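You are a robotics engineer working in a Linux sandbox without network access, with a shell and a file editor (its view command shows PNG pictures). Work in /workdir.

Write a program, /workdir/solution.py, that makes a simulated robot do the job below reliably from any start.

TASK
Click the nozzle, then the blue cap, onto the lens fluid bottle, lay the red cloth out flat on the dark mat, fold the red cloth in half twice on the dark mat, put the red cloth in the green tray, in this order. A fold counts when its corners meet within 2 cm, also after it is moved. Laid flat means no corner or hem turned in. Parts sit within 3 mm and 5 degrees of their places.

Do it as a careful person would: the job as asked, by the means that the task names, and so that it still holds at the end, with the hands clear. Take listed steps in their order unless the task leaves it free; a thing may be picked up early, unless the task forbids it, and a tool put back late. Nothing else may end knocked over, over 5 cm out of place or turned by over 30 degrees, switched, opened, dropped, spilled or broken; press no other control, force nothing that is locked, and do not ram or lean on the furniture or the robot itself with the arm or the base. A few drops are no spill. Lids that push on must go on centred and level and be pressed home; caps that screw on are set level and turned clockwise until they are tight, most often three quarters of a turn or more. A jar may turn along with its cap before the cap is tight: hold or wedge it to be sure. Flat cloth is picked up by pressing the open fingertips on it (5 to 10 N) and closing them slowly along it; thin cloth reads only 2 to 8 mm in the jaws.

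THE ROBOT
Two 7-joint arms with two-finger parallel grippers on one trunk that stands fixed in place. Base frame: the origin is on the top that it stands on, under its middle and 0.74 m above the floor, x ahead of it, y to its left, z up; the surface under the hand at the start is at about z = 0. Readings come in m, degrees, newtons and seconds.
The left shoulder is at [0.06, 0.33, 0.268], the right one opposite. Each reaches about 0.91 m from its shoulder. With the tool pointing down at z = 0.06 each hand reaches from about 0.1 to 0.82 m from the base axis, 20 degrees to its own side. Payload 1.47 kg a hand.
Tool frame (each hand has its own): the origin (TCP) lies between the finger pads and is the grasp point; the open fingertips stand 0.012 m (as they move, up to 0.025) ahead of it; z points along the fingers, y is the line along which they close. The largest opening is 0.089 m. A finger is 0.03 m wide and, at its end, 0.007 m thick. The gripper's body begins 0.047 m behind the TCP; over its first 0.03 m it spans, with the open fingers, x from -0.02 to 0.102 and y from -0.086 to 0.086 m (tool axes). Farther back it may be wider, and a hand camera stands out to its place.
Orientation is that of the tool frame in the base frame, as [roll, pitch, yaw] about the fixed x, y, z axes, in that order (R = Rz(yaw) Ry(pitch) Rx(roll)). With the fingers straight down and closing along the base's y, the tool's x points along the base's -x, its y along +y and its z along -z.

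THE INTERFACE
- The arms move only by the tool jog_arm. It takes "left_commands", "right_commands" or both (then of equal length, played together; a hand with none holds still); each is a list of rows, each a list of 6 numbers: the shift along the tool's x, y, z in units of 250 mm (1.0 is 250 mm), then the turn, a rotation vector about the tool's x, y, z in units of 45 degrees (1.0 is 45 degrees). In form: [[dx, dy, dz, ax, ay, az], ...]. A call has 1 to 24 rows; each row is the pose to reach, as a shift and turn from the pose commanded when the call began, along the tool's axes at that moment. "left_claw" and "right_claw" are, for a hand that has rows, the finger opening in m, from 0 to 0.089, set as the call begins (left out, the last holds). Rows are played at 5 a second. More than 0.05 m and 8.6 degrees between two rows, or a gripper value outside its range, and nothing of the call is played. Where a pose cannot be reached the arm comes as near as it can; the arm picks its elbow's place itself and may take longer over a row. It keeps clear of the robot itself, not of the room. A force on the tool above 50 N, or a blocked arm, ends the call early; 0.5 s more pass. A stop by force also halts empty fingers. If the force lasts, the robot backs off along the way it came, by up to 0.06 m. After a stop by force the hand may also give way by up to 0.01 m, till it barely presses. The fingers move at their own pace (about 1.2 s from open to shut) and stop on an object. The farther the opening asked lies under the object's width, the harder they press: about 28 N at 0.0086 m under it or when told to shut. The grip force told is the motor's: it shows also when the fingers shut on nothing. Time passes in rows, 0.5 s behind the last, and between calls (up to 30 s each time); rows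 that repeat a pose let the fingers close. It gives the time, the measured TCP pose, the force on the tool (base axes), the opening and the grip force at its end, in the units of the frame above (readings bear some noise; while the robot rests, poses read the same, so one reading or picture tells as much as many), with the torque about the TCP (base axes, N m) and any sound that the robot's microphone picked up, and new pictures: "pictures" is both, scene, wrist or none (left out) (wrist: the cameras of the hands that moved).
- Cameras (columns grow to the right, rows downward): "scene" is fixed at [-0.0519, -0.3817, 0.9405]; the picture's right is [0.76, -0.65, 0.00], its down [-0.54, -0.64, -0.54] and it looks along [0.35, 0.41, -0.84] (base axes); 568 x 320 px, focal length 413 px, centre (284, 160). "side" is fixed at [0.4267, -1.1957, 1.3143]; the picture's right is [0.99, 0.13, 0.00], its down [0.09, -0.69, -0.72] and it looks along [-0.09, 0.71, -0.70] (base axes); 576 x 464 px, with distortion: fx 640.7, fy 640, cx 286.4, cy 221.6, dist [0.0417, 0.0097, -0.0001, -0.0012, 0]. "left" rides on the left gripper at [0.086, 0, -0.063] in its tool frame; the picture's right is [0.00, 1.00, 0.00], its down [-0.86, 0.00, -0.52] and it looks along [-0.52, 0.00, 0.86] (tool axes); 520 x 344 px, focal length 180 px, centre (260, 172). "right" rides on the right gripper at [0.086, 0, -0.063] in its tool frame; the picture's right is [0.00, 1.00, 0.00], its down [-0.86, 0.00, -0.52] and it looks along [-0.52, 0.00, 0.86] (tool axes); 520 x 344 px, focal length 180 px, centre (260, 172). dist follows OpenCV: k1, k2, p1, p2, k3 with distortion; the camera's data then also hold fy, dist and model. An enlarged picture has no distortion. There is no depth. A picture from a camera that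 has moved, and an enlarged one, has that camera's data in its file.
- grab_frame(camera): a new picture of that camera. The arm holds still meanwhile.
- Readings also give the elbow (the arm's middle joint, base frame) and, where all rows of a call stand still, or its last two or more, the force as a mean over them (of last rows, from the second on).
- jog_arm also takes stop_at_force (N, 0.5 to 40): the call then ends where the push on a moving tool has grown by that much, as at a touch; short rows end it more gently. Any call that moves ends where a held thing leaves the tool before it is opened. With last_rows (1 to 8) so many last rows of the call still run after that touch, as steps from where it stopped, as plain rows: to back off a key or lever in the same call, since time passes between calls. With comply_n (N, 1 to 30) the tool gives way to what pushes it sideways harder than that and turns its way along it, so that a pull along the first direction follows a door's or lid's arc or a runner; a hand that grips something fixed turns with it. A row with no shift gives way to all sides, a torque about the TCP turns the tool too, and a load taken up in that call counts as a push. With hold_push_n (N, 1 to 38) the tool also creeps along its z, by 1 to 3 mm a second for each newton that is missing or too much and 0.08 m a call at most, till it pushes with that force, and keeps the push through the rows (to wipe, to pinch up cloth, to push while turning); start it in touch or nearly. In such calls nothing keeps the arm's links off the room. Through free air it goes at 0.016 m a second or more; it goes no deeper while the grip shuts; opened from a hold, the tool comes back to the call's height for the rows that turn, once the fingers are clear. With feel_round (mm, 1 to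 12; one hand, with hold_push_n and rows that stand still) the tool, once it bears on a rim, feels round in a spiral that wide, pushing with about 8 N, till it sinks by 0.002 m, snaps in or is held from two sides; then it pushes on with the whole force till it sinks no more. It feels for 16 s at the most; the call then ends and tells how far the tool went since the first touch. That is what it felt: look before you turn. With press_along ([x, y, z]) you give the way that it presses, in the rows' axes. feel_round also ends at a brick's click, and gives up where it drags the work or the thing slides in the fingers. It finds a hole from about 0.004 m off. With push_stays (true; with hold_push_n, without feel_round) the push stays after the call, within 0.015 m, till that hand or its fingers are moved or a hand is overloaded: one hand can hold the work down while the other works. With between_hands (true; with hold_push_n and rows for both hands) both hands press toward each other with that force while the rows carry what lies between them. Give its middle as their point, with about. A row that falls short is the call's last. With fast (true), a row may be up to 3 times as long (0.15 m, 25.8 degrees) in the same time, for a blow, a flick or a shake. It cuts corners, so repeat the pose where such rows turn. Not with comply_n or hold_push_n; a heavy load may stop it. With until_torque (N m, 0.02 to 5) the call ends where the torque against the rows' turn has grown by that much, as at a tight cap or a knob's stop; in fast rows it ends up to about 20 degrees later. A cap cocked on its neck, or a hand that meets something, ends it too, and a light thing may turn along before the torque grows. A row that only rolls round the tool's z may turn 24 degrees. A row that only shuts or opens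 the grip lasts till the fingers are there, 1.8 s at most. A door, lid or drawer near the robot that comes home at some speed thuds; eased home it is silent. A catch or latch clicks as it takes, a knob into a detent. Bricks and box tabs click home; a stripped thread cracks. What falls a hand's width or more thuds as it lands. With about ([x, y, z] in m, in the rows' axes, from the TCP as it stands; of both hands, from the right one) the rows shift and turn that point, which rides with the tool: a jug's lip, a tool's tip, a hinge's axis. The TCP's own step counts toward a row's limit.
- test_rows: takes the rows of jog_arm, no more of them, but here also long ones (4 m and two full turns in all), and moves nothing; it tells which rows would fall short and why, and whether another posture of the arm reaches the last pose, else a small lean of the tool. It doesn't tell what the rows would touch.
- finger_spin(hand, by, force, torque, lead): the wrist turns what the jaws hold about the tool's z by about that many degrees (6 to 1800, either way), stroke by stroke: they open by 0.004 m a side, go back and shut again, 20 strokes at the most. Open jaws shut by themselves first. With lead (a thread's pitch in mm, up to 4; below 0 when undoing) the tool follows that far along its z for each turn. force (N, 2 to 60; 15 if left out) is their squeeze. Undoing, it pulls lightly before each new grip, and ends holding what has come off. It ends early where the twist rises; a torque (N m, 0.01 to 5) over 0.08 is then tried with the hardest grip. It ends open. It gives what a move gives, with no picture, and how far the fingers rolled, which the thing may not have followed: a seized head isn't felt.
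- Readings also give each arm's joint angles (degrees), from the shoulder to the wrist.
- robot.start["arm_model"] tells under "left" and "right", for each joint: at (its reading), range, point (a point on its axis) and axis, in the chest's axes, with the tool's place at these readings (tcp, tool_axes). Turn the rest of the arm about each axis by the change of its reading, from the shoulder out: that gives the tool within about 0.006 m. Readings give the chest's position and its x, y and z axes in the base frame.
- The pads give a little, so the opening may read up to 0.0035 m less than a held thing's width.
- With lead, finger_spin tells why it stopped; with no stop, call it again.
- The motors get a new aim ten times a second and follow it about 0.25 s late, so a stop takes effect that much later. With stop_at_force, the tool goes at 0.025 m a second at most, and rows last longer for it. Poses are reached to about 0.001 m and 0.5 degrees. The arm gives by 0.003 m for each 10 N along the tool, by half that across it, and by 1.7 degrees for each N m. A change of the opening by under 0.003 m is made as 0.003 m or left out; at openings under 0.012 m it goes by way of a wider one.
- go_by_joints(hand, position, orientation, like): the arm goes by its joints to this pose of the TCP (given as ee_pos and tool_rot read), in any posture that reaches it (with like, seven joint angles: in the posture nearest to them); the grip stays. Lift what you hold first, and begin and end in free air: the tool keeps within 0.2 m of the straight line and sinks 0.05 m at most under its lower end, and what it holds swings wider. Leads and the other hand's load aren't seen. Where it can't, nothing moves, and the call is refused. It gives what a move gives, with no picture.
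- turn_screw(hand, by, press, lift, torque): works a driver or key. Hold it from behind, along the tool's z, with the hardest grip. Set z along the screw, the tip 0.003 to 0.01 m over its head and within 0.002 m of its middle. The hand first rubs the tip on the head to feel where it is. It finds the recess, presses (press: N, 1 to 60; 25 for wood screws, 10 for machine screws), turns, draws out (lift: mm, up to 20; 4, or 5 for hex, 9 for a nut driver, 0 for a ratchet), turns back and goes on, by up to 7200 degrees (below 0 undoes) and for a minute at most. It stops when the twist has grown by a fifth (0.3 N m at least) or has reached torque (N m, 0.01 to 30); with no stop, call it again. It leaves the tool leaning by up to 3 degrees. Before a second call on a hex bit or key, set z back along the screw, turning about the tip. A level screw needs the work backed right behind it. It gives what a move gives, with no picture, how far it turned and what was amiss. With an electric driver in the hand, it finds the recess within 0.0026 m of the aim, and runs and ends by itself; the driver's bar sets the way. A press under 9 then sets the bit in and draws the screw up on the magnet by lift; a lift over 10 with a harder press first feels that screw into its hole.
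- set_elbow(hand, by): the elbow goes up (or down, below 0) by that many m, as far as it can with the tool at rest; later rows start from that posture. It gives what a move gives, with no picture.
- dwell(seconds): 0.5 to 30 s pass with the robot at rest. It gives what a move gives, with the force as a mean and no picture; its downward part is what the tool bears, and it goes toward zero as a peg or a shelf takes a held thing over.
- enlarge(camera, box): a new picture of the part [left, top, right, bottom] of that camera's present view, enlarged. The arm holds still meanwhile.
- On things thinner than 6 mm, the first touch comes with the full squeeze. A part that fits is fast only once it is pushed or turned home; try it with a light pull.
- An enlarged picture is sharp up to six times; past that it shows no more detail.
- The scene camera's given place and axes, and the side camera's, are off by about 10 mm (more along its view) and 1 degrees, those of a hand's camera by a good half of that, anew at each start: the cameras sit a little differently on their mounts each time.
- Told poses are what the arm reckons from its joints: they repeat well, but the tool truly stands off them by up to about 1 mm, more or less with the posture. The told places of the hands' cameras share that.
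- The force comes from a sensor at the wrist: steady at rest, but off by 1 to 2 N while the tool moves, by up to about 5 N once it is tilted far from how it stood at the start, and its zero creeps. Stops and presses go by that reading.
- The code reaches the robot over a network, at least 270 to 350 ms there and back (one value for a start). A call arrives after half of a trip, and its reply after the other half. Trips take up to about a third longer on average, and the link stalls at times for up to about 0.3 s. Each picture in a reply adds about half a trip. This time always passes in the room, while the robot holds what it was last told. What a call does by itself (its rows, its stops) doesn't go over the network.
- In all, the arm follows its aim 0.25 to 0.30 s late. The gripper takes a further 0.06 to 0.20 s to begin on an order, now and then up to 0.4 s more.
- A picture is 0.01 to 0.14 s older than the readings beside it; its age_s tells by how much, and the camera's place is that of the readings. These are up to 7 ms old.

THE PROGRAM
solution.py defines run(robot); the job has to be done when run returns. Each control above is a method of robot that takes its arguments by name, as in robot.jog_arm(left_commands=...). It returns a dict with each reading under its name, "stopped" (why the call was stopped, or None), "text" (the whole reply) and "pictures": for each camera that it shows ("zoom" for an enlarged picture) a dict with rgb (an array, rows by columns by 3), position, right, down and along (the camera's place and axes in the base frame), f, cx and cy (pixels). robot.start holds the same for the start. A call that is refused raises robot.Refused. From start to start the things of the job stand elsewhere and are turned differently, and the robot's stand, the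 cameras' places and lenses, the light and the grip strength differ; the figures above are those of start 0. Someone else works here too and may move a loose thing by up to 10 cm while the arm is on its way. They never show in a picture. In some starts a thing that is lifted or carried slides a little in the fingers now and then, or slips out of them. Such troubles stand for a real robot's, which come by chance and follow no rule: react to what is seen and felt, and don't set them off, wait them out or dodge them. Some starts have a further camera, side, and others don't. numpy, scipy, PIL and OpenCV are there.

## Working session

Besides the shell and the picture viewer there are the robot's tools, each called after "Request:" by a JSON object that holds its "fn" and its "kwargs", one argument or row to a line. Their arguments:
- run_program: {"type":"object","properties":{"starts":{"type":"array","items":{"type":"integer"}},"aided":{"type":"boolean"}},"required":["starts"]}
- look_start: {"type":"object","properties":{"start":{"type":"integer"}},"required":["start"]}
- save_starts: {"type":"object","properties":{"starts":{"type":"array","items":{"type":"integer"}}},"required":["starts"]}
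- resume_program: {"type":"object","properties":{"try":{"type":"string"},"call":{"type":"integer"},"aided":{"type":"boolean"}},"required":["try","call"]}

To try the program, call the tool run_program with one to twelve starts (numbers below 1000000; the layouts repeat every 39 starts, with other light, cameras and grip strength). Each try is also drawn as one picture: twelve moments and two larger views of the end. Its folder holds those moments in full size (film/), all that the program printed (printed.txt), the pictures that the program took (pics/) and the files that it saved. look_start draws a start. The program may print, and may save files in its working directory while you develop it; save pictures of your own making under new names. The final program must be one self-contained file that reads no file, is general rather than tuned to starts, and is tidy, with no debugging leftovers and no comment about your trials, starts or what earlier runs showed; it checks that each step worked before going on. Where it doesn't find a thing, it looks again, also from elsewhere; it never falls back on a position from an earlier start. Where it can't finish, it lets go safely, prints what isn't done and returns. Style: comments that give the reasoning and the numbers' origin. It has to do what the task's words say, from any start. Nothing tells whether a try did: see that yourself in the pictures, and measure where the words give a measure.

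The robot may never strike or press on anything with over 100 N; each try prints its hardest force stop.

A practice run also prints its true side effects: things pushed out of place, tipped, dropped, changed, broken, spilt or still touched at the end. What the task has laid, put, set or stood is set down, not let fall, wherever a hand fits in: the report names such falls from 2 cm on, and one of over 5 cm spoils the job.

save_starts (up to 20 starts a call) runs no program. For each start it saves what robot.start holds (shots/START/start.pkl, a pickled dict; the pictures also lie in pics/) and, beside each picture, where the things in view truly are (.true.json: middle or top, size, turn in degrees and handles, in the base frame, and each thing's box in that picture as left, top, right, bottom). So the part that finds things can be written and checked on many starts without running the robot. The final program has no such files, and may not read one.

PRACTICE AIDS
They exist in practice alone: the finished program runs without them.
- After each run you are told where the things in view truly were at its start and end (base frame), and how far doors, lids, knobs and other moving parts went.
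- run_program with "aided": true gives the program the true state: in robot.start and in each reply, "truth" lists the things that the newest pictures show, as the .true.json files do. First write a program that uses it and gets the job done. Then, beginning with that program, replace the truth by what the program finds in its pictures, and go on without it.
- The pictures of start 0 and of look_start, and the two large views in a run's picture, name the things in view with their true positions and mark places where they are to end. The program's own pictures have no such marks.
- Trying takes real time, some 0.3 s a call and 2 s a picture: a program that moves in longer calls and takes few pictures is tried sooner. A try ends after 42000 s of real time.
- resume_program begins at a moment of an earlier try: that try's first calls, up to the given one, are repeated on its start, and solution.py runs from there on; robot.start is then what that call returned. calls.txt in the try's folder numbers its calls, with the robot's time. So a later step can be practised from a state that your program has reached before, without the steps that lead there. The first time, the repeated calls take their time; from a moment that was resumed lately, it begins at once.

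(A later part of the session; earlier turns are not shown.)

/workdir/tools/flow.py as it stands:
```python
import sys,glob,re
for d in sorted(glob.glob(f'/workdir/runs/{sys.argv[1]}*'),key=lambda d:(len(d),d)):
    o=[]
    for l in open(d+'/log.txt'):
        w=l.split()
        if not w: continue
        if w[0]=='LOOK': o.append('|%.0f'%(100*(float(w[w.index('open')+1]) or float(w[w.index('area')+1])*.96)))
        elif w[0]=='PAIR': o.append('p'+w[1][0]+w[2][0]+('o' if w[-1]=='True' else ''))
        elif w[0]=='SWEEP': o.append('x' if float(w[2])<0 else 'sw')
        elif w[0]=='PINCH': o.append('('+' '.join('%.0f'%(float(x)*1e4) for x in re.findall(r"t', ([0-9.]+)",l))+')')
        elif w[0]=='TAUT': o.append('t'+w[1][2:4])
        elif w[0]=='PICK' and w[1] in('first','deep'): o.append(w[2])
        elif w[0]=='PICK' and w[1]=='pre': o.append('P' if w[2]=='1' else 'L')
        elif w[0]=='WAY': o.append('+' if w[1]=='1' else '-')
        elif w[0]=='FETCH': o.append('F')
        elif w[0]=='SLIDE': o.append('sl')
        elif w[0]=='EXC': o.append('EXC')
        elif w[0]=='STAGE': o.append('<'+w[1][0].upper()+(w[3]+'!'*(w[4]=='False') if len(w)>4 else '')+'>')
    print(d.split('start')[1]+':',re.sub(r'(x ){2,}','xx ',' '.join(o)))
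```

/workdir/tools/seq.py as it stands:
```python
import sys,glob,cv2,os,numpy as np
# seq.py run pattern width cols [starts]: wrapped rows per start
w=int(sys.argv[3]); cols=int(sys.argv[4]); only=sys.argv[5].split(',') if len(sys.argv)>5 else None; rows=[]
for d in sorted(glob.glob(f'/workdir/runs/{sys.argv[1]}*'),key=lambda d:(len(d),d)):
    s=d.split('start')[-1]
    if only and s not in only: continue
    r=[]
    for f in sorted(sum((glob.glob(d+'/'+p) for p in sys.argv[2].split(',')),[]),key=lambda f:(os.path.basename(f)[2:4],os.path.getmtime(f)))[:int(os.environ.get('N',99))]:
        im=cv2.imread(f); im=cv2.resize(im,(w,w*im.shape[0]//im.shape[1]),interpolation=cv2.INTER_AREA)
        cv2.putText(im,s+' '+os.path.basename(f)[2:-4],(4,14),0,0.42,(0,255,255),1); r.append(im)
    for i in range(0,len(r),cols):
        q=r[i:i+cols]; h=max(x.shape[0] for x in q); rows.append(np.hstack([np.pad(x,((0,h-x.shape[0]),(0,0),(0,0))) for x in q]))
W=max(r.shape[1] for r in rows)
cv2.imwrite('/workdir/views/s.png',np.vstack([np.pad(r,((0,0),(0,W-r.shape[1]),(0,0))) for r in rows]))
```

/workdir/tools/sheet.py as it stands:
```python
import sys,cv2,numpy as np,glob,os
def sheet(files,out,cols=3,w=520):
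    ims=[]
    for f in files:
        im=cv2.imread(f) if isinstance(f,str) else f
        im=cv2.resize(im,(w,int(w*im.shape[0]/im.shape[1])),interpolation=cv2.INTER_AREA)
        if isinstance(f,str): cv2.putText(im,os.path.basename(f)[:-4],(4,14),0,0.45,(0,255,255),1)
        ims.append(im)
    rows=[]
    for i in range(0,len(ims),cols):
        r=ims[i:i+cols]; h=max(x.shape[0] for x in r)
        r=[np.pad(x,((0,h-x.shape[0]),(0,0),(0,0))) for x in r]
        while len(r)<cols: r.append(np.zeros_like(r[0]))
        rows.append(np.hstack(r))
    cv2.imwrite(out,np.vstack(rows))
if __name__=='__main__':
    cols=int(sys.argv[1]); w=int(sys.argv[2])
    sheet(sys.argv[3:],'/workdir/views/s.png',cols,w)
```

```bash
cd /workdir; grep -E "STAGE|PINCH" runs/090_start33/log.txt | sed -n '4,16p' | cut -c1-150; echo; grep -vE "^ST |^OFF" runs/090_start20/log.txt | grep -E "^LOOK|SWEEP|SMOOTH|PAIR|FAULTS|REFUS|efus|STOP|FETCH" | cut -c1-190 | head -44
```

```text
PINCH [('left', 0.002, 27.8), ('right', 0.002, 28.2)]
STAGE strip spread 5 True box [150.9 299.2] miss 2.1
PINCH [('left', 0.002, 28.1)]
PINCH [('left', 0.002, 27.9)]
PINCH [('left', 0.002, 27.2)]
PINCH [('left', 0.0097, 21.8)]
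STAGE again spread 6 False box [158.7 296.6] miss 10.1
PINCH [('left', 0.0033, 27.7), ('right', 0.002, 27.6)]
PINCH [('left', 0.0055, 3.6)]
PINCH [('left', 0.0033, 27.7)]
PINCH [('left', 0.0035, 28.4)]
PINCH [('left', 0.0029, 27.7)]
PINCH [('left', 0.0035, 28.2), ('right', 0.0033, 27.4)]

LOOK 1 flat call 20 t 39.5 area 0.326 open 0.31 top 0.052 sides [235. 192. 235. 192.] miss [24. 28. 90. 33.] d [70, 147, 198, 219, 203, 159] [(None, 126), (3, 95), (None, 83), (0, 115), (Non
PAIR 3 h 0.17 worth 3.53 over False
LOOK 2 flat call 51 t 103.5 area 0.517 open 0.49 top 0.049 sides [246. 258. 246. 258.] miss [82. 64.  1. 37.] d [102, 198, 251, 252, 273, 273] [(None, 139), (3, 83), (0, 126), (None, 163), (
PAIR 1 2 0.2 worth 2.47 over False
LOOK 3 flat call 76 t 156.4 area 0.906 open 0.87 top 0.028 sides [236. 300. 282. 290.] miss [10.  1.  7. -2.] d [263, 271, 280, 285, 403, 374] [(3, 86), (0, 92), (None, 90), (1, 117), (None,
FAULTS [(39, 1, 0.02), (38, 1, 0.5), (8, 1, 0.98), (8, 3, 0.02), (38, 3, 0.5), (39, 3, 0.98)] angles [101. 100.  97.  89.] on mat True rehung 0
PAIR c3 c0 0.29 worth 6.88 over False
LOOK 4 flat call 101 t 206.3 area 0.871 open 0.84 top 0.024 sides [243. 299. 261. 284.] miss [ 8.  1.  8. 10.] d [239, 296, 244, 286, 381, 375] [(3, 86), (0, 101), (None, 165), (1, 93), (2, 
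FAULTS [(43, 0, 0.02), (51, 1, 0.02), (35, 1, 0.5), (45, 1, 0.98), (43, 2, 0.98), (45, 3, 0.02), (35, 3, 0.5), (51, 3, 0.98)] angles [108.  96.  98.  99.] on mat True rehung 1
SWEEP room 0.016 right [0.5636 0.1635] [0.5742 0.0697]
LOOK 5 flat call 117 t 239.1 area 0.922 open 0.87 top 0.022 sides [238. 296. 290. 292.] miss [-0. -1.  9. 17.] d [237, 293, 287, 284, 392, 386] [(3, 96), (0, 97), (None, 169), (1, 92), (2, 9
FAULTS [(49, 1, 0.02), (27, 1, 0.5), (42, 1, 0.98), (42, 3, 0.02), (27, 3, 0.5), (49, 3, 0.98)] angles [103.  94. 100.  98.] on mat False rehung 1
PAIR c0 c1 0.24 worth 6.36 over False
LOOK 6 flat call 150 t 298.7 area 0.924 open 0.89 top 0.028 sides [274. 263. 280. 301.] miss [ 7. 18.  9.  7.] d [218, 289, 290, 284, 378, 385] [(2, 90), (3, 93), (0, 76), (1, 93)] hems [279
FAULTS [(53, 0, 0.98), (51, 1, 0.02), (14, 1, 0.5), (31, 1, 0.98), (53, 2, 0.02), (31, 3, 0.02), (14, 3, 0.5), (51, 3, 0.98)] angles [96. 85. 95. 94.] on mat True rehung 2
SWEEP room -0.022 left [0.2953 0.3392] [0.182  0.3402]
SMOOTH room -0.012 right [0.2646 0.3395] [-1.      0.0095]
SWEEP room 0.002 left [0.2213 0.2683] [0.2295 0.3923]
LOOK 7 flat call 166 t 330.0 area 0.953 open 0.91 top 0.017 sides [282. 274. 278. 300.] miss [ 5. 12. -0.  6.] d [236, 279, 292, 273, 368, 393] [(2, 90), (3, 91), (None, 93), (1, 88)] hems [
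FAULTS [(26, 0, 0.98), (44, 1, 0.02), (10, 1, 0.5), (10, 1, 0.98), (26, 2, 0.02), (10, 3, 0.02), (10, 3, 0.5), (44, 3, 0.98)] angles [96. 99. 90. 96.] on mat True rehung 2
SWEEP room -0.018 left [0.2814 0.359 ] [0.1824 0.3647]
SMOOTH room -0.015 right [0.2579 0.3604] [-0.9983  0.0578]
SWEEP room 0.015 left [0.217  0.3179] [0.2226 0.4052]
LOOK 8 flat call 182 t 358.4 area 0.968 open 0.92 top 0.023 sides [288. 272. 288. 295.] miss [ 6. 10. -2.  6.] d [240, 290, 289, 279, 376, 399] [(2, 94), (3, 92), (None, 85), (1, 86)] hems [
FAULTS [(27, 0, 0.98), (41, 1, 0.02), (27, 2, 0.02), (41, 3, 0.98)] angles [97. 92. 86. 98.] on mat True rehung 2
SWEEP room 0.025 left [0.2891 0.4235] [0.2026 0.4491]
LOOK 9 flat call 198 t 391.6 area 0.975 open 0.93 top 0.014 sides [285. 275. 288. 292.] miss [ 6.  4. -0.  9.] d [268, 294, 293, 287, 410, 397] [(2, 92), (3, 93), (0, 112), (1, 86)] hems [28
FAULTS [(17, 0, 0.98), (17, 2, 0.02)] angles [ 98. 116.  87.  99.] on mat True rehung 2
SWEEP room 0.015 left [0.2123 0.4092] [0.2303 0.485 ]
LOOK 10 flat call 206 t 411.3 area 0.978 open 0.93 top 0.014 sides [286. 276. 288. 293.] miss [ 6.  4. -0.  8.] d [268, 294, 293, 287, 410, 397] [(2, 94), (3, 92), (0, 110), (1, 87)] hems [2
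FAULTS [(17, 0, 0.98), (17, 2, 0.02)] angles [ 96. 114.  86.  98.] on mat True rehung 2
SWEEP room 0.014 left [0.2121 0.4101] [0.2298 0.485 ]
LOOK 11 flat call 214 t 430.1 area 0.977 open 0.93 top 0.014 sides [286. 275. 288. 292.] miss [ 6.  4. -0.  8.] d [268, 294, 293, 287, 410, 397] [(2, 94), (3, 93), (0, 110), (1, 87)] hems [2
FAULTS [(16, 0, 0.98), (16, 2, 0.02)] angles [ 98. 115.  87.  98.] on mat True rehung 2
SWEEP room 0.014 left [0.2122 0.4105] [0.2298 0.4852]
LOOK 12 flat call 222 t 448.8 area 0.977 open 0.93 top 0.014 sides [285. 275. 288. 293.] miss [ 6.  4. -0.  8.] d [268, 294, 293, 287, 410, 397] [(2, 95), (3, 92), (0, 111), (1, 88)] hems [2
FAULTS [(17, 0, 0.98), (17, 2, 0.02)] angles [ 98. 115.  87. 101.] on mat True rehung 2
SWEEP room 0.015 left [0.2123 0.4095] [0.2301 0.485 ]
LOOK 13 flat call 230 t 467.4 area 0.977 open 0.93 top 0.014 sides [285. 275. 288. 293.] miss [ 6.  4. -0.  8.] d [268, 294, 293, 287, 410, 397] [(2, 94), (3, 92), (0, 109), (1, 88)] hems [2
FAULTS [(16, 0, 0.98), (16, 2, 0.02)] angles [ 98. 114.  88.  98.] on mat True rehung 2
SWEEP room 0.014 left [0.2125 0.4105] [0.2304 0.4856]
LOOK 14 flat call 238 t 486.1 area 0.977 open 0.93 top 0.014 sides [285. 276. 288. 292.] miss [ 6.  5. -0.  8.] d [268, 294, 293, 287, 410, 397] [(2, 96), (3, 93), (0, 112), (1, 86)] hems [2
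FAULTS [(16, 0, 0.98), (16, 2, 0.02)] angles [ 97. 115.  87. 101.] on mat True rehung 2
SWEEP room 0.015 left [0.2126 0.4108] [0.2302 0.4851]
```

```bash
cd /workdir; N=16 python3 tools/seq.py 090 'v_*' 200 8 20,31,33,34; ls views | head -3
```

```text
a.png
a13.png
a4.png
```

View /workdir/views/s.png

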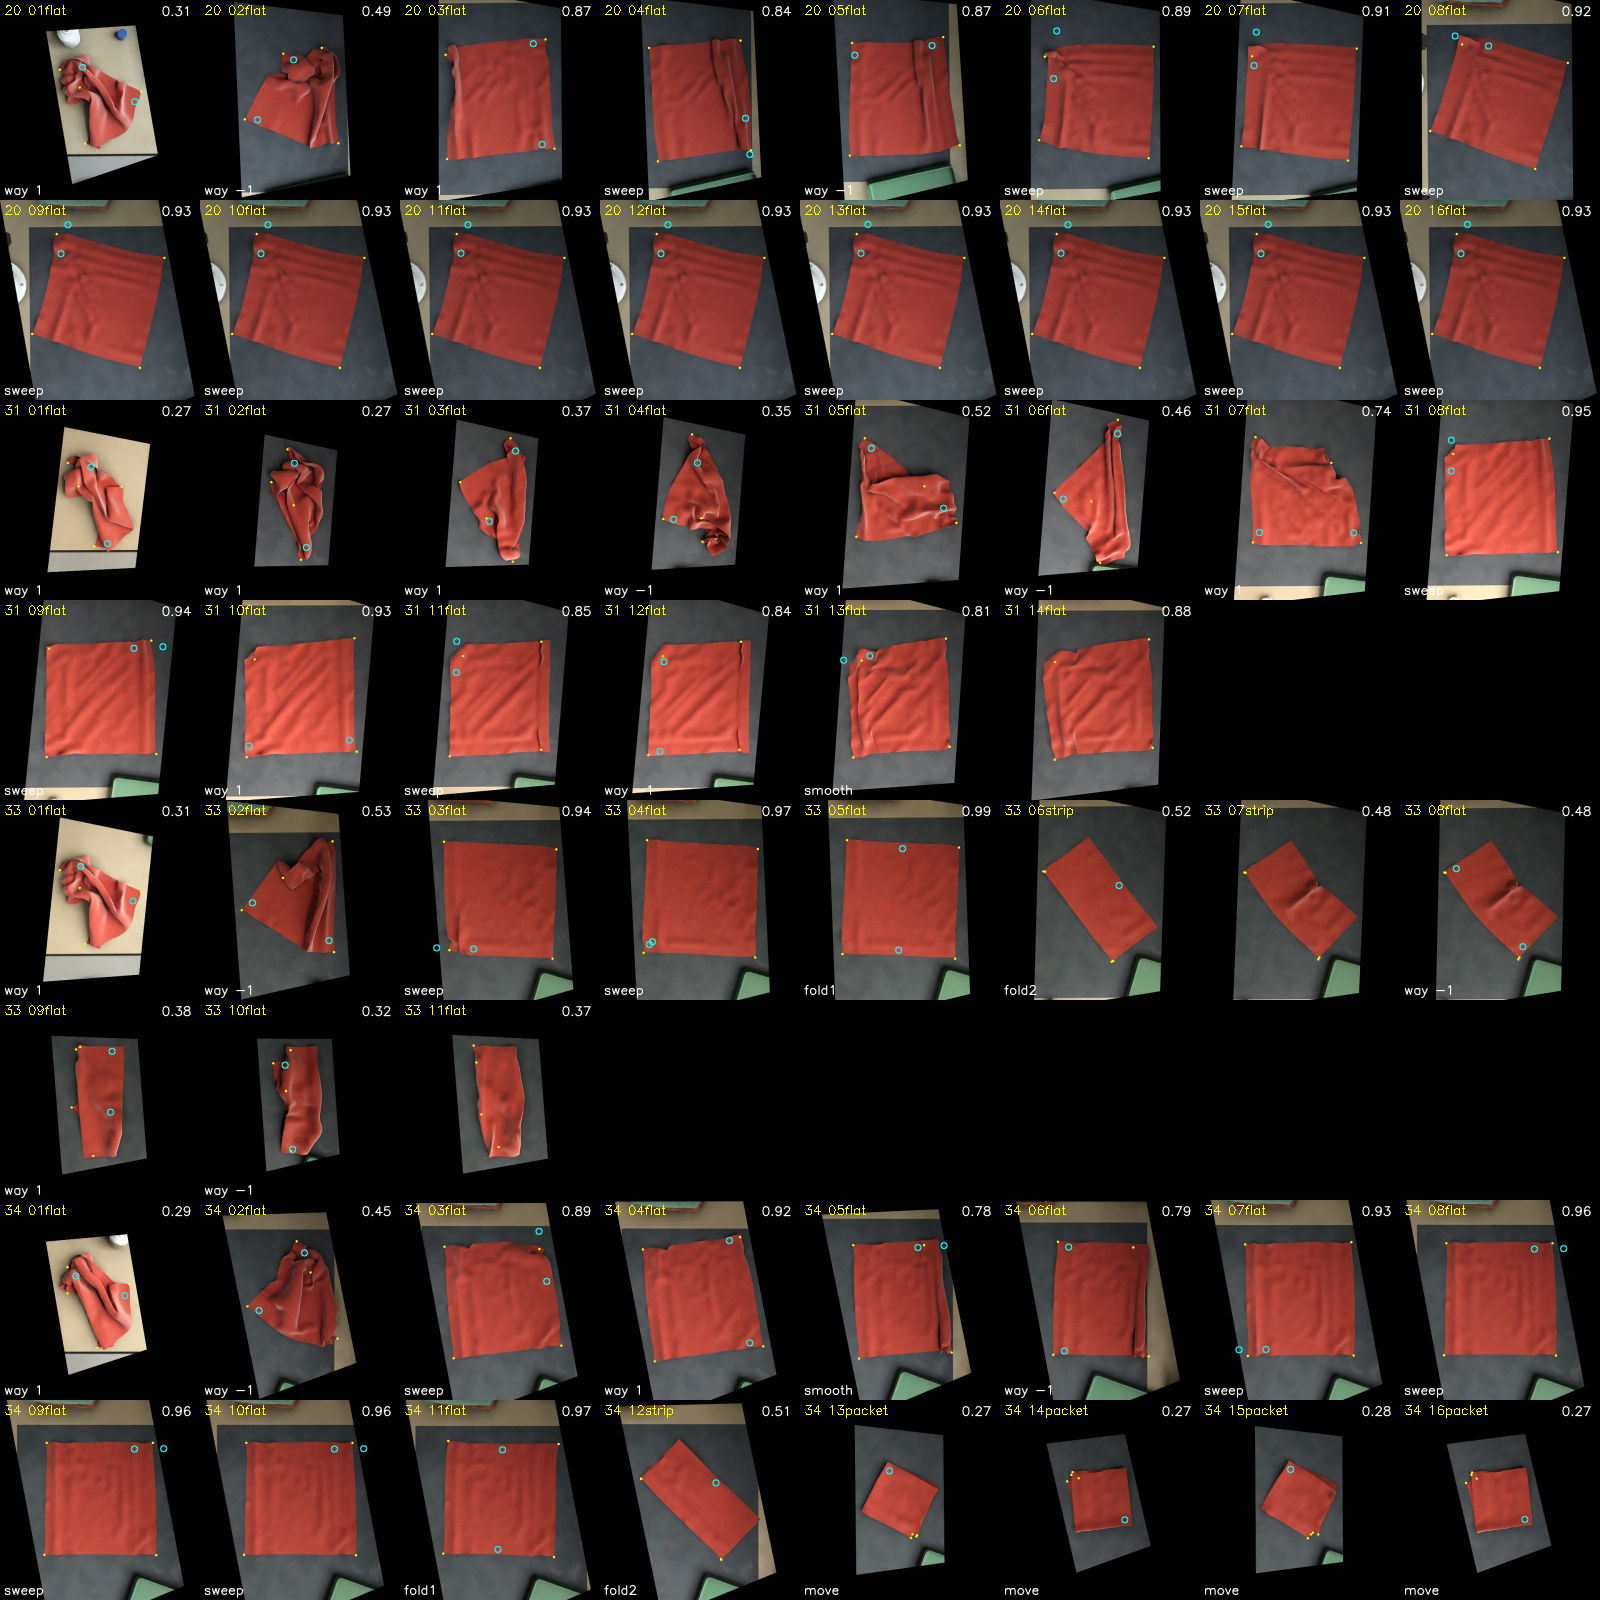

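```bash
cd /workdir; for r in 081 082 083 090; do python3 tools/flow.py $r | cut -c1-260; done; sed -n '199,208p' runs/090_start20/calls.txt | cut -c1-260; grep -A12 "^LOOK 9 " runs/090_start20/log.txt | cut -c1-260
```

```text
0: |31 p3h + (40 22) t18 |39 p32 - (22 22) t26 |93 sw |96 sw |95 sw |97 sw |98 <F> (22 22) |52 <S7> (40) |27 <P12> (29) |27 <P8> (32) |27 <P8> (32) |27 <P8> (32) |26 <T11>
1: |29 p3h + (31 19) t17 |33 p2h - (48 17) t16 |28 p3h + (55 19) t19 |37 p2h - (19 7) t15 |62 p12 - (19 19) t26 |93 sw |94 sw |98 sw |98 <F> (19 19) |50 <S6> (41) |27 <P22!> (29) |26 <P18!> (29) (29) |25 <P64!> (29) |29 <T67!>
7: |31 p3h + (29 21) t21 |53 p32 - (21 21) t24 |94 sw |96 sw |98 <F> (21 21) |52 <S5> (29) |27 <P16!> (31) |27 <P15!> (31) |27 <P12> (31) |27 <P11> (31) |27 <T10>
8: |31 p3h + (36 20) t17 |34 p2h - (20 24) t18 |64 p0N - (24 20) t22 |72 p10 + (20 20) t26 |96 sw |98 <F> (20 20) |52 <S5> (32) |27 <P15> (28) |27 <P11> (28) |27 <P11> (44) |27 <P16> (28) |27 <T11>
9: |32 p3h + (27 20) t15 |27 p2h - (20 25) t20 |71 p12 - (20 20) t26 |95 sw |95 sw |95 sw |97 <F> (20 20) |50 <S6> (32) |26 <P26!> (27) |26 <P26!> (27) |27 <P19!> (27) |27 <P23!> (27) |27 <T20!>
10: |31 p3N + (34 19) t18 |38 p31 + (27 19) t33 |49 p32 - (19 19) t26 |90 sw |94 sw |93 sw |95 <F> (19 19) |51 <S6> (34) |26 <P15> (30) |26 <P11> (30) (23) |32 <P75!> (23) |37 <T146!>
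14: |31 p3h + (29 19) t17 |33 p2h - (19 29) t14 |72 p12 - (19 19) t27 |91 pcc + (19 19) t26 |89 sw |94 sw |96 sw |96 <F> (19 19) |50 <S5> (29) |27 <P15!> (32) |27 <P13!> (32) |27 <P14!> (29) |27 <P13> (29) |27 <T13>
15: |31 F (20) |47 p3h - (24 20) t13 |61 p30 + (20 20) t25 |82 pcc - (20 0) (0) |86 sw |88 sw |86 sw |88 sw |89 sw |87 sw |87 pcc + (20 20) t26 |89
16: |33 p3h + (19 19) t14 |35 p2h - (0 47) (28) t19 |39 p03 + (19 19) t25 |94 sw |95 sw |94 sw |97 sw x <F> (19 19) |50 <S6> (28) |26 <P16> (31) |26 <P11> (28) |27 <P12> (28) |27 <P13> (28) |27 <T11>
18: |31 p3h + (67 19) t17 |38 p2h + (24 17) t16 |61 pN1 + (29 19) t25 |88 sw |88 sw |88 sw |89 sw |88 sw |92 pcc + (19 29) t21 |75 p30 - (19 19) t26 |93 sw |95
24: |31 p3h + (31 19) t18 |50 p32 - (19 19) t26 |93 sw |96 x sw |97 x sw |98 <F> (19 19) |51 <S5> (28) |27 <P17> (28) |26 <P13> (31) |26 <P9> (28) (28) |25 <T66>
26: |31 p3h + (72 19) t15 |41 p32 - (19 19) t24 |80 pcc - (19 19) t26 |93 x |94 sw |94 pcc + (19 19) t26 |96 sw |97 <F> (19 19) |51 <S9> (41) |28 <P27!> (29) |27 <P20!> (29) |27 <P18!> (36) |27 <P23!> (36) |27 <T20!>
2: |29 pN2 + (84 21) t26 |56 pNN - (25 0) (61) t16 |66 pN3 + (21 21) t29 |59 p30 - (25 21) t22 |82 pcc + (21 21) t26 |77 sw |76 p23 + (0 25) (32) t24 |64 p3N + (29 25) t27 |55 p30 - (25 21) t21 |83 pcc + (21 21) t25 |79 sw |79 pcco + (0 15) (36) t23 |66 sw |67
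3: |31 F (27) |30 pNh + (19 23) t16 |37 p10 - (19 19) t26 |95 sw |96 <F> (19 19) |51 <S4> (15) (27) |26 <P19!> (30) |27 <P22!> (42) |26 <P16!> (34) |27 <P18!> (46) |26 <P17!> (46) |26 <T9!> (19) |26 <T7!> (0) |26 <T7!> (0) |26 <T7!> (0) |26 <T7!> (0) |26 <T8!>
4: |28 p3h p3h + (36 21) t14 |40 p30 + (21 21) t25 |73 p32 + (21 21) t26 |94 sw |95 pcc - (21 21) t25 |80 p12 + (21 21) t27 |95 sw |95 sw |96 <F> (21 21) |51 <S8> (29) |26 <P16> (29) |26 <T11>
5: |28 p3h + (37 21) t14 |27 p0h + (21 23) t13 |36 p0h + (21 71) t14 |60 p12 - (23 21) t26 |82 pcc + (21 21) t26 |92 x |94 sw |94 sw |94 sw |94 sw |97 <F> (21 21) |51 <S9> (39) |27 <P74!> (32) |27 <P75!> (32) |27 <T59>
6: |29 p3h + (28 0) (28) t12 |39 p02 + (20 0) (120) (28) (28) (24) t32 |43 p01 - (20 20) t22 |89 sw |93 sw |95 sw |99 sw |99 <F> (20 20) |51 <S9> (24) (48) |27 <P17!> (44) |27 <P16!> (48) |27 <P19!> (44) |27 <P20!> (32) |27 <T20!> (0) |27 <T20!> (0) |27 <T20!>
11: |31 p3h + (45 19) t20 |48 p32 - (19 48) t17 |73 p12 - (19 19) t27 |97 <F> (19 19) |51 <S7> (19) (35) |27 <P33!> (29) |27 <P24!> (29) |27 <P17!> (29) |27 <P20!> (35) |27 <T13!> (16) |27 <T17!> (19) |27 <T15!>
12: |30 p3h + (31 0) (0) |36 p2h - (21 29) t15 |53 p30 + (21 21) t24 |81 pcc + (21 21) t22 |94 x sw |94 x pcco + (21 21) t27 |81 x pcc - (21 21) t23 |93 x pcc + (21 21) t26 |95 x pcco + (23 21) t26 |75 x pcc - (21 21) t24 |90 pcc + (23 23) t26 |92 xx |96 x pcc
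13: |31 p3h + (28 20) t20 |53 p32 - (20 20) t26 |95 sw |97 sw |98 x sw |98 <F> (20 20) |51 <S4> (36) |26 <P13> (32) |26 <T8>
19: |31 p3h + (36 19) t13 |24 p0h + (19 24) t16 |51 p32 + (24 19) t21 |67 p30 + (79 19) t23 |65 p12 - (16 24) t26 |84 pcc - (19 24) t25 |93 sw |96 sw |97 <F> (19 19) |51 <S5> (36) |28 <P21!> (29) |27 <P13!> (32) |27 <P15!> (29) |27 <T11>
22: |28 p3h + (29 15) t14 |32 p2h - (20 20) t21 |94 pcc + (20 20) t24 |95 <F> (20 20) |51 <S10> (24) (40) |26 <P24!> (29) |26 <P16> (29) |27 <T13>
23: |30 F (29) |31 p3h + (0 32) (25) t15 |54 p0h + (0 25) (22) t13 |65 p0N + (14 22) t18 |64 pN2 + (22 22) t20 |66 p23 + (22 22) t19 |69 pNN + (22 0) (14) t18 |73 pNN + (29 22) t20 |62 pNN + (43 36) t23 |46 pN1 - (22 22) t22 |68 pN3 + (0 25) (22) t20 |72 pN3 +
25: |28 p3h + (44 20) t18 |50 p32 - (20 20) t26 |91 sw |95 sw |95 sw |98 sw |98 <F> (20 20) |51 <S5> (40) |27 <P43!> (40) |27 <P37!> (32) |26 <P32!> (32) |26 <P31!> (40) |27 <T13>
3: |31 pNN + (23 27) t22 |44 p02 + (23 23) t27 |41 p21 - (19 23) t25 |65 p30 + (23 0) (34) t24 |63 p01 - (23 19) t23 |73 p21 + (19 19) t27 |87 pcc + (23 19) t26 |88 sw |88 sw |92 sw |92 pcc - (19 19) t26 |90 sw |91
5: |28 p3h + (37 21) t14 |26 p3h - (48 21) t18 |67 p01 + (21 21) t27 |96 sw |97 sw |98 <F> (21 21) |51 <S8> (23) (44) |28 <P34!> (39) |28 <P31!> (28) |27 <P26!> (32) |27 <P27!> (28) |27 <T26!> (28) |27 <T17!>
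6: |29 p3h + (24 0) (24) t12 |35 p2h - (64 20) t16 |49 pN2 + (0 56) (20) t20 |66 p2N - (20 20) t24 |85 pcc + (20 104) t22 |87 sw |89 sw |92 pcco + (16 20) t25 |85 pcc - (20 20) t26 |82 sw |84 x |83 x |85 pcc + (24 0) (108) t26 |78
7: |31 p3h + (39 21) t21 |45 p30 + (21 23) t26 |69 p02 + (21 21) t33 |38 p3h - (23 21) t17 |61 p21 + (21 21) t27 |95 sw |98 sw |99 <F> (21 21) |51 <S6> (21) (23) (29) |26 <P10> (31) |27 <T9>
9: |32 p3h + (27 20) t15 |32 p2h - (20 25) t15 |63 p12 - (20 20) t27 |92 sw |95 sw |97 <F> (20 20) |51 <S5> (25) (32) |27 <P28!> (27) |27 <P22> (27) |27 <T15!>
11: |31 p3h + (80 19) t24 |57 p32 - (19 29) t18 |73 p12 - (19 19) t26 |96 <F> (19 19) |51 <S5> (32) |27 <P24!> (45) |27 <P21!> (32) |27 <P11> (45) |27 <T14!>
22: |28 p3h + (24 20) t13 |33 p2h - (24 24) t18 |43 p02 + (20 24) t29 |37 p3h - (20 44) t17 |52 p23 + (20 20) t19 |82 pcc - (20 20) t23 |90 sw |93 sw |94 sw |93 sw |95 sw |95 pcc + (20 20) t25 |91
25: |28 p3h + (40 20) t18 |46 pN2 - (24 20) t22 |75 pcc + (20 20) t25 |92 sw |93 pcc - (20 20) t25 |84 sw |84 sw |89 sw |88 sw |90 sw |89 sw |90 pcco - (20 20) t27 |74 pcc + (20 16) t27 |90
26: |31 p3h + (77 19) t17 |36 p2h - (19 24) t13 |54 p12 + (19 19) t27 |94 sw |96 sw |97 <F> (19 19) |51 <S6> (43) |27 <P12> (29) |27 <T11>
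17: |30 p2h p2h - (36 17) t15 |47 pN3 + (20 23) t15 |65 p30 - (20 20) t26 |91 x sw |94 sw |97 <F> (20 20) |51 <S7> (40) |27 <P14!> (26) |26 <P9> (26) |27 <T8>
20: |31 p3h + (31 0) (29) t17 |49 p12 - (96 19) t27 |87 pcc + (19 19) t26 |84 sw |87 pcc - (108 0) (19) t24 |89 x sw |91 x sw |92 sw |93 sw |93 sw |93 sw |93 sw |93 sw |93 sw |93 sw |93 sw |93 sw |93 sw |93 sw |93 sw |93 sw |93 sw |93
21: |30 p30 p3h + (68 20) t18 |49 p32 - (20 20) t20 |73 p12 + (20 20) t25 |92 sw |93 sw |95 pcc - (20 20) t26 |97 sw |98 <F> (20 20) |52 <S4> (28) |26 <P21> (28) |27 <T10>
27: |27 p3h + (36 0) (24) t16 |36 p2h - (56 20) t22 |40 p32 + (20 20) t23 |83 pcc - (20 20) t25 |91 sw |93 sw |95 sw |97 sw |98 <F> (20 20) |51 <S4> (40) |27 <P19!> (27) |26 <P18> (40) |26 <T11>
28: |31 p3h + (36 20) t20 |56 p32 - (20 20) t26 |94 sw |95 sw |97 <F> (20 20) |52 <S5> (36) |27 <P23!> (26) |27 <P16!> (33) |27 <P34!> (33) |27 <P18!> (33) |27 <T15!>
29: |33 F (21) |43 p3h - (21 21) t15 |44 p30 + (21 21) t26 |95 <F> (21 21) |51 <S7> (37) |26 <P20!> (28) |27 <P20!> (32) |27 <P30!> (39) |27 <P26!> (32) |27 <P17> (32) |27 <T11!>
30: |22 pNh pNh + (43 31) t14 |37 p2h + (94 20) t15 |54 p2N - (20 20) t21 |64 p32 + (20 20) t25 |84 sw |86 pcc - (20 20) t24 |89 sw |90 pcco + (20 20) t26 |84 sw |85 pcc - (20 20) t26 |87 sw |94 sw |95 sw |97 <F> (20 20) |51 <S5> (20) (20) (20) (27) |31 <P65!>
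31: |27 pN2 + (57 32) t20 |27 p02 + (32 0) (40) t24 |37 p0N + (23 27) t21 |35 p1h - (21 21) t17 |52 pN0 + (21 21) t31 |46 p01 - (23 21) t24 |74 p21 + (21 21) t26 |95 sw |94 sw |93 pcco + (21 21) t26 |85 sw |84 pcc - (21 21) t23 |81 x |88
32: |31 p3h + (59 20) t20 |52 p32 - (20 20) t26 |94 sw |96 <F> (20 20) |51 <S7> (20) (27) |26 <P8> (31) |26 <T10>
33: |31 p3h + (29 20) t20 |53 p32 - (20 20) t26 |94 sw |97 sw |99 <F> (20 20) |52 <S5> (20) (20) (20) (97) |48 <A6!> |48 p02 - (33 20) (55) (33) (35) (29) t27 |38 pNh + (35 33) (29 33) (117 29) (103 59) (99 55) t16 |32 p1N - (29 20) (33) (33) (29) (29) t23 |37
34: |29 p3h + (26 26) t20 |45 p12 - (109 19) t26 |89 sw |92 pcc + (0 19) (19) t27 |78 xx |79 pcc - (19 19) t27 |93 sw |96 sw |96 sw |96 sw |97 <F> (19 19) |51 <S2> (29) |27 <P18!> (29) |27 <P31!> (45) |28 <P29!> (32) |27 <P32!> (38) |28 <P26!> (29) |27 <P35!> 
35: |31 p3h + (20 24) t12 |53 p30 - (20 20) t28 |92 sw |93 sw |98 sw |99 <F> (112 20) (112 20) (112 20) (20 20) |53 <S33!> |53 p21 - (24 20) (20) t28 |42 p23 + (20 20) t23 |92 sw |94 sw |98 sw |99 <F> (20 20) |52 <S8> (28) |26 <P22!> (28) |27 <P51!> (28) |27 <
199 395.4 s go_by_joints
200 398.6 s go_by_joints
201 404.4 s jog_arm
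202 405.6 s go_by_joints
203 408.7 s go_by_joints
204 411.3 s go_by_joints
205 411.6 s grab_frame
206 412.1 s enlarge
207 415.2 s go_by_joints
208 418.3 s go_by_joints
LOOK 9 flat call 198 t 391.6 area 0.975 open 0.93 top 0.014 sides [285. 275. 288. 292.] miss [ 6.  4. -0.  9.] d [268, 294, 293, 287, 410, 397] [(2, 92), (3, 93), (0, 112), (1, 86)] hems [285. 267. 293. 290.]
FAULTS [(17, 0, 0.98), (17, 2, 0.02)] angles [ 98. 116.  87.  99.] on mat True rehung 2
SWEEP room 0.015 left [0.2123 0.4092] [0.2303 0.485 ]
  #199 go_by_joints t395.4 real1408 {'hand': 'left'} | l n0 [0.2251, 0.4411, 0.1995] F[-1.1, -0.2, 0.0] w0.0888 g0.1 J[-33, -43, 1, 156, -1, 81, -46] 
  #200 go_by_joints t398.6 real1410 {'hand': 'right'} | r n0 [0.1401, 0.0824, 0.1993] F[0.0, 0.1, 0.1] w0.0888 g0.0 J[74, -8, 4, 130, 1, 58, 92] 
  #201 jog_arm t404.4 real1414 {'stop_at_force': 15} | r n4 [0.1593, 0.18, 0.2005] F[-0.1, 0.1, -0.2] w0.0888 g0.0 J[73, 3, 6, 121, 0, 44, 93] right hand out of reach, approached as far as the arm can: row 3 (row 3: the arm would meet the other arm; short by 0
  #202 go_by_joints t405.6 real1415 {'hand': 'right'} | r n0 [0.1403, 0.0829, 0.201] F[-0.2, 0.1, -0.4] w0.0888 g0.1 J[72, -8, 7, 130, 1, 57, 92] 
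  #203 go_by_joints t408.7 real1417 {'hand': 'right'} | r n0 [0.3296, -0.3805, 0.3001] F[0.0, -0.1, -0.2] w0.0888 g0.0 J[-10, -41, -1, 140, 0, 81, -10] 
  #204 go_by_joints t411.3 real1420 {'hand': 'left'} | l n0 [0.2481, 0.2763, 0.3376] F[-0.3, -0.3, -0.4] w0.0888 g0.1 J[28, -69, 0, 149, -10, 89, 38] 
LOOK 10 flat call 206 t 411.3 area 0.978 open 0.93 top 0.014 sides [286. 276. 288. 293.] miss [ 6.  4. -0.  8.] d [268, 294, 293, 287, 410, 397] [(2, 94), (3, 92), (0, 110), (1, 87)] hems [285. 267. 292. 293.]
FAULTS [(17, 0, 0.98), (17, 2, 0.02)] angles [ 96. 114.  86.  98.] on mat True rehung 2
SWEEP room 0.014 left [0.2121 0.4101] [0.2298 0.485 ]
  #207 go_by_joints t415.2 real1424 {'hand': 'left'} | l n0 [0.2248, 0.4421, 0.2006] F[-0.6, -0.2, -0.2] w0.0888 g0.0 J[-34, -43, 0, 156, -1, 81, -46] 
```

```bash
cd /workdir; awk '/^LOOK 3 /,/^LOOK 4 /' runs/090_start20/log.txt | sed -e 's/real[0-9]*//' -e 's/J\[[^]]*\]//g' -e 's/jog_arm//' | cut -c1-230 | tail -22; python3 tools/sheet.py 4 400 runs/090_start20/v_03flat.jpg runs/090_start20/v_04flat.jpg runs/090_start34/v_04flat.jpg runs/090_start34/v_05flat.jpg runs/083_start25/v_05flat.jpg runs/083_start25/v_06flat.jpg runs/082_start4/v_05flat.jpg runs/082_start4/v_06flat.jpg runs/081_start18/v_09flat.jpg runs/081_start18/v_10flat.jpg runs/083_start22/v_12flat.jpg runs/083_start22/v_13flat.jpg
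```

```text
  #81  t167.2  {'left_claw': 0.045, 'right_claw': 0.045} | l n5 [0.4359, 0.3716, 0.0505] F[0.0, -0.2, 0.2] w0.0451 g0.1  | r n5 [0.4581, 0.1115, 0.0492] F[-0.2, 0.0, 0.0] w0.0449 g0.1  
  #82  t169.6  {'stop_at_force': 3} | l n10 [0.4358, 0.3722, 0.0245] F[-0.2, 0.3, 1.0] w0.0451 g0.0  stopped in row 8 (left hand): the force on the tool changed by as much as was asked; the commanded pose now lies on the row's lin
  #83  t171.8  {'stop_at_force': 3} | r n10 [0.4577, 0.1114, 0.0248] F[-0.1, -0.2, 0.7] w0.0451 g0.4  stopped in row 8 (right hand): the force on the tool changed by as much as was asked; the commanded pose now lies on the row's l
  #84  t174.7  {'hold_push_n': 6, 'left_claw': 0.0055, 'right_claw': 0.0055} | l n2 [0.4373, 0.3725, 0.0261] F[-0.8, -0.1, 5.7] w0.006 g2.9  | r n2 [0.4593, 0.1128, 0.0256] F[0.0, 0.1, 5.7] w0.0053 g0.1  
  #85  t176.3  {'left_claw': 0.0, 'right_claw': 0.0} | l n1 [0.4368, 0.3723, 0.0258] F[-0.7, -1.1, 6.5] w0.0019 g28.1  | r n1 [0.4589, 0.1127, 0.0254] F[-0.9, -0.4, 5.7] w0.0019 g28.1  
  #86  t177.5  {} | l n2 [0.4353, 0.3718, 0.0424] F[0.1, -0.3, -0.2] w0.0019 g27.9  | r n2 [0.4584, 0.1113, 0.0418] F[-0.2, 0.2, 0.0] w0.0019 g27.9  
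PINCH [('left', 0.0019, 27.9), ('right', 0.0019, 27.9)]
  #87  t180.9  {} | l n13 [0.2247, 0.3415, 0.3795] F[-0.3, -0.3, 0.1] w0.0019 g28.1  | r n13 [0.2256, 0.0985, 0.3799] F[0.7, 0.1, -0.1] w0.0019 g27.8  
  #88  t182.6  {'stop_at_force': 2} | l n10 [0.2252, 0.354, 0.3803] F[0.3, -2.0, 0.1] w0.0019 g27.4  | r n10 [0.2254, 0.087, 0.3808] F[0.1, 2.0, -0.2] w0.0019 g27.9  stopped in row 5 (left hand): the force on the tool changed by a
TAUT 0.262 ['left', 'right']
  #89  t184.5  {} | l n6 [0.225, 0.351, 0.3801] F[0.1, -0.3, -0.3] w0.0019 g28.4  | r n6 [0.2252, 0.0887, 0.3794] F[0.0, 0.3, -0.1] w0.0019 g27.4  
  #90  t189.4  {} | l n20 [0.5096, 0.3511, 0.0444] F[0.0, -0.5, 0.3] w0.0019 g28.2  | r n20 [0.5106, 0.0872, 0.0448] F[-0.2, 0.8, -0.2] w0.0019 g27.9  
  #91  t190.6  {} | l n2 [0.5074, 0.3507, 0.0302] F[0.3, -0.6, 0.2] w0.0019 g27.9  | r n2 [0.508, 0.0875, 0.0305] F[0.1, 0.9, 0.5] w0.0019 g27.7  
  #92  t191.5  {} | l n1 [0.5073, 0.3509, 0.0302] F[0.3, -0.6, 0.2] w0.0019 g28.0  | r n1 [0.5076, 0.0874, 0.0307] F[0.0, 0.9, 0.2] w0.0019 g27.5  
  #93  t192.7  {'hold_push_n': 5} | l n2 [0.5073, 0.3505, 0.0266] F[0.1, -0.8, 0.4] w0.0019 g27.6  | r n2 [0.5077, 0.0874, 0.0268] F[0.1, 1.2, 2.0] w0.0019 g27.9  
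  #94  t194.9  {'hold_push_n': 5, 'left_claw': 0.055, 'right_claw': 0.055} | l n7 [0.5318, 0.35, 0.0229] F[0.1, -0.4, 2.4] w0.0547 g0.3  | r n7 [0.5328, 0.0889, 0.0231] F[0.4, 0.3, 2.8] w0.0547 g0.0  
  #95  t196.3  {} | l n3 [0.5314, 0.3489, 0.0617] F[0.0, 0.3, -0.2] w0.0547 g0.1  | r n3 [0.532, 0.0892, 0.0601] F[-0.1, 0.0, -0.1] w0.0547 g0.0  
  #96  t198.6  {'left_claw': 0.089, 'right_claw': 0.089} | l n4 [0.5314, 0.3538, 0.1995] F[-0.1, 0.0, -0.1] w0.0888 g0.0  | r n4 [0.5321, 0.0836, 0.2008] F[0.1, -0.1, 0.2] w0.0888 g0.1  
  #97 go_by_joints t200.7  {'hand': 'right'} | r n0 [0.3754, -0.0529, 0.2001] F[0.2, 0.1, 0.1] w0.0888 g0.0  
  #98 go_by_joints t204.3  {'hand': 'right'} | r n0 [0.3297, -0.38, 0.3] F[0.0, 0.3, -0.1] w0.0888 g0.1  
  #99 go_by_joints t206.3  {'hand': 'left'} | l n0 [0.3331, 0.218, 0.336] F[0.3, -0.1, -0.4] w0.0888 g0.0  
LOOK 4 flat call 101 t 206.3 area 0.871 open 0.84 top 0.024 sides [243. 299. 261. 284.] miss [ 8.  1.  8. 10.] d [239, 296, 244, 286, 381, 375] [(3, 86), (0, 101), (None, 165), (1, 93), (2, 97)] hems [237. 295. 242. 284.]
```

View /workdir/views/s.png

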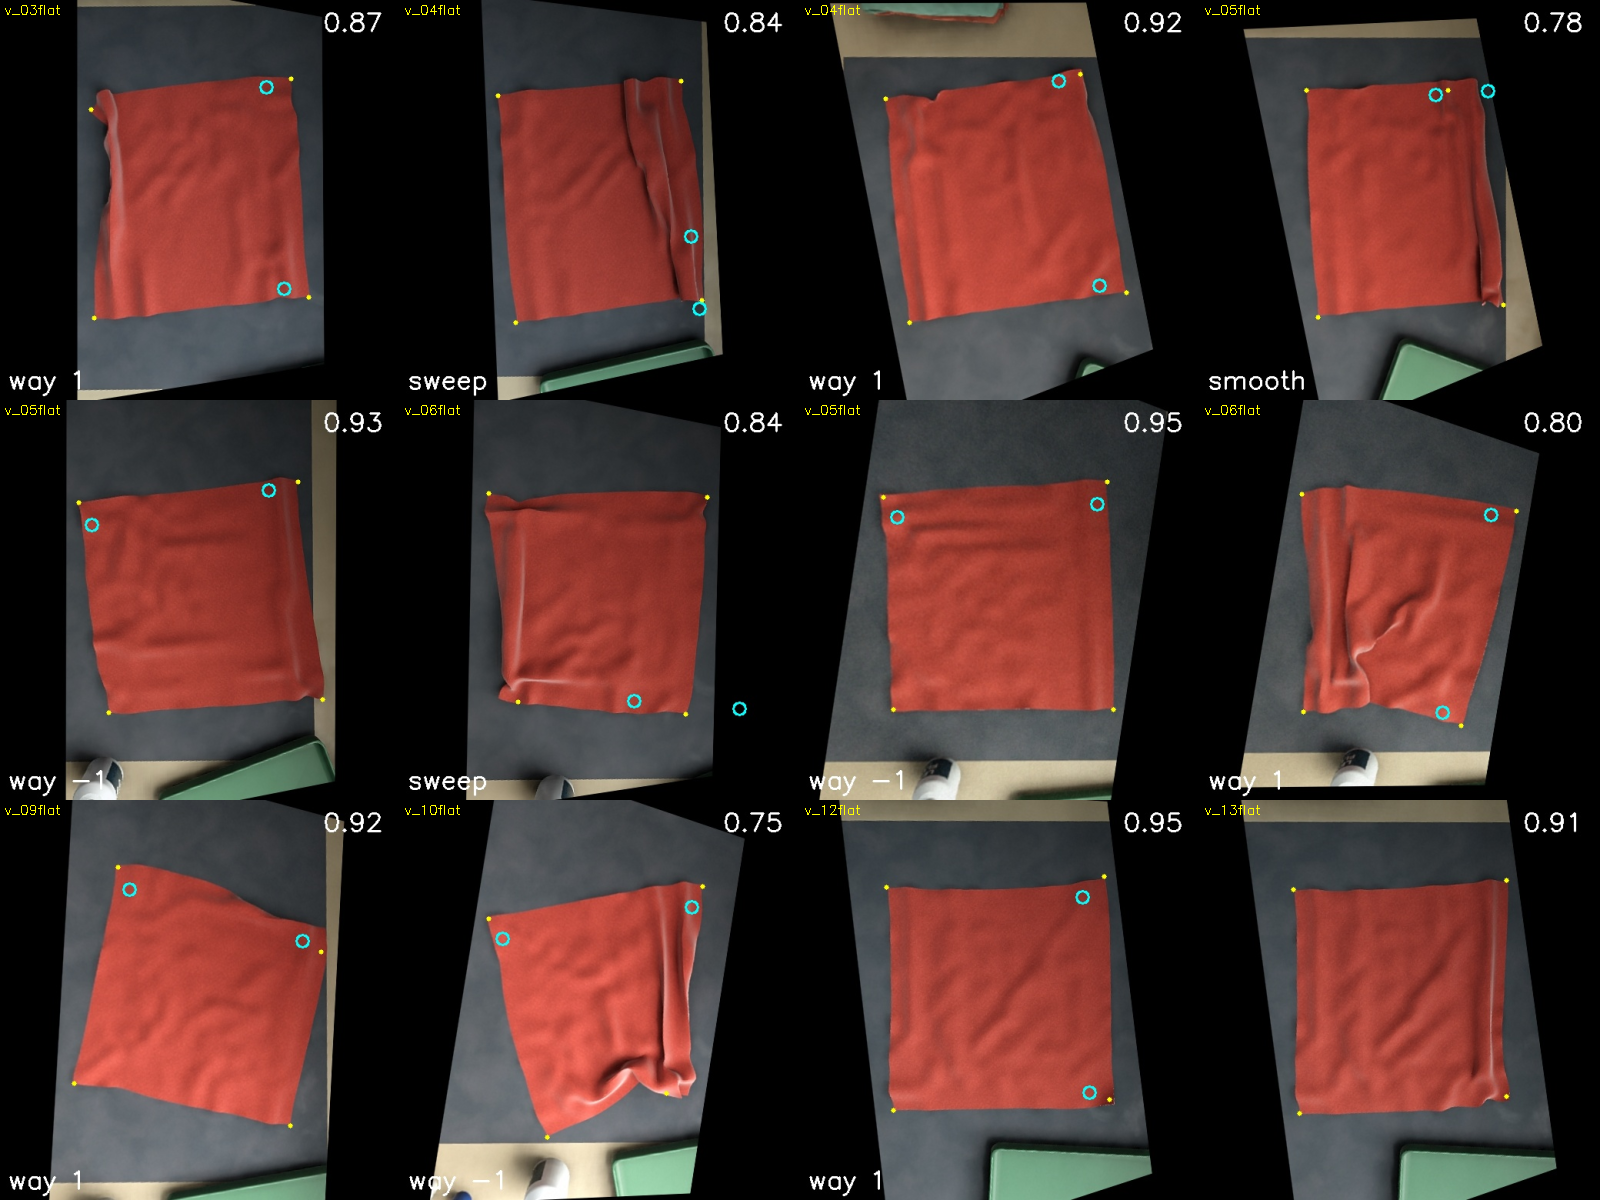

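```bash
cd /workdir; cp dev/flatten.py dev/flatten_v12.py; ls runs/090_start17/pics | sed -n '18,26p'; cat runs/090_start17/pics/$(ls runs/090_start17/pics | grep zoom.json | head -1) | cut -c1-400; grep -n "def astride" -A1 dev/bench.py >/dev/null; grep -B3 -A3 HEIGHTS runs/090_start17/log.txt | cut -c1-150
```

```text
015_left.png
018_left.json
018_left.png
022_right.json
022_right.png
025_right.json
025_right.png
026_zoom.json
026_zoom.png
{"position": [0.2538, -0.2185, 0.4198], "right": [0.1754, -0.9845, -0.001], "down": [-0.9456, -0.1687, 0.278], "along": [-0.2739, -0.0479, -0.9606], "f": 591.2, "cx": 219.0, "cy": 308.0, "age_s": 0.043}
SKEW [0.417  0.4147]
STAGE flat
  #134 go_by_joints t279.6 real1039 {'hand': 'left'} | l n0 [0.2852, 0.4821, 0.3369] F[-0.3, 0.3, -0.1] w0.0888 g0.1 J[-42, -52, 0, 143, 10, 78, -43] 
HEIGHTS [ 9.8  1.7  0.7 -1.2] true [13, 2, 1, 3] at [34, 123, -147, -57] par [-0.0079 -0.4265]
FOLD1 125 [0.4724 0.243 ] 78 tilt 35
OFF before 1 e [148, -145, 146, -145] u [142, 145, -145, -144]
  #137 go_by_joints t283.6 real1044 {'hand': 'left'} | l n0 [0.3806, 0.4287, 0.1995] F[0.1, 0.1, -0.2] w0.0888 g0.1 J[-31, -25, 13, 145, 6, 60, 55] 
```

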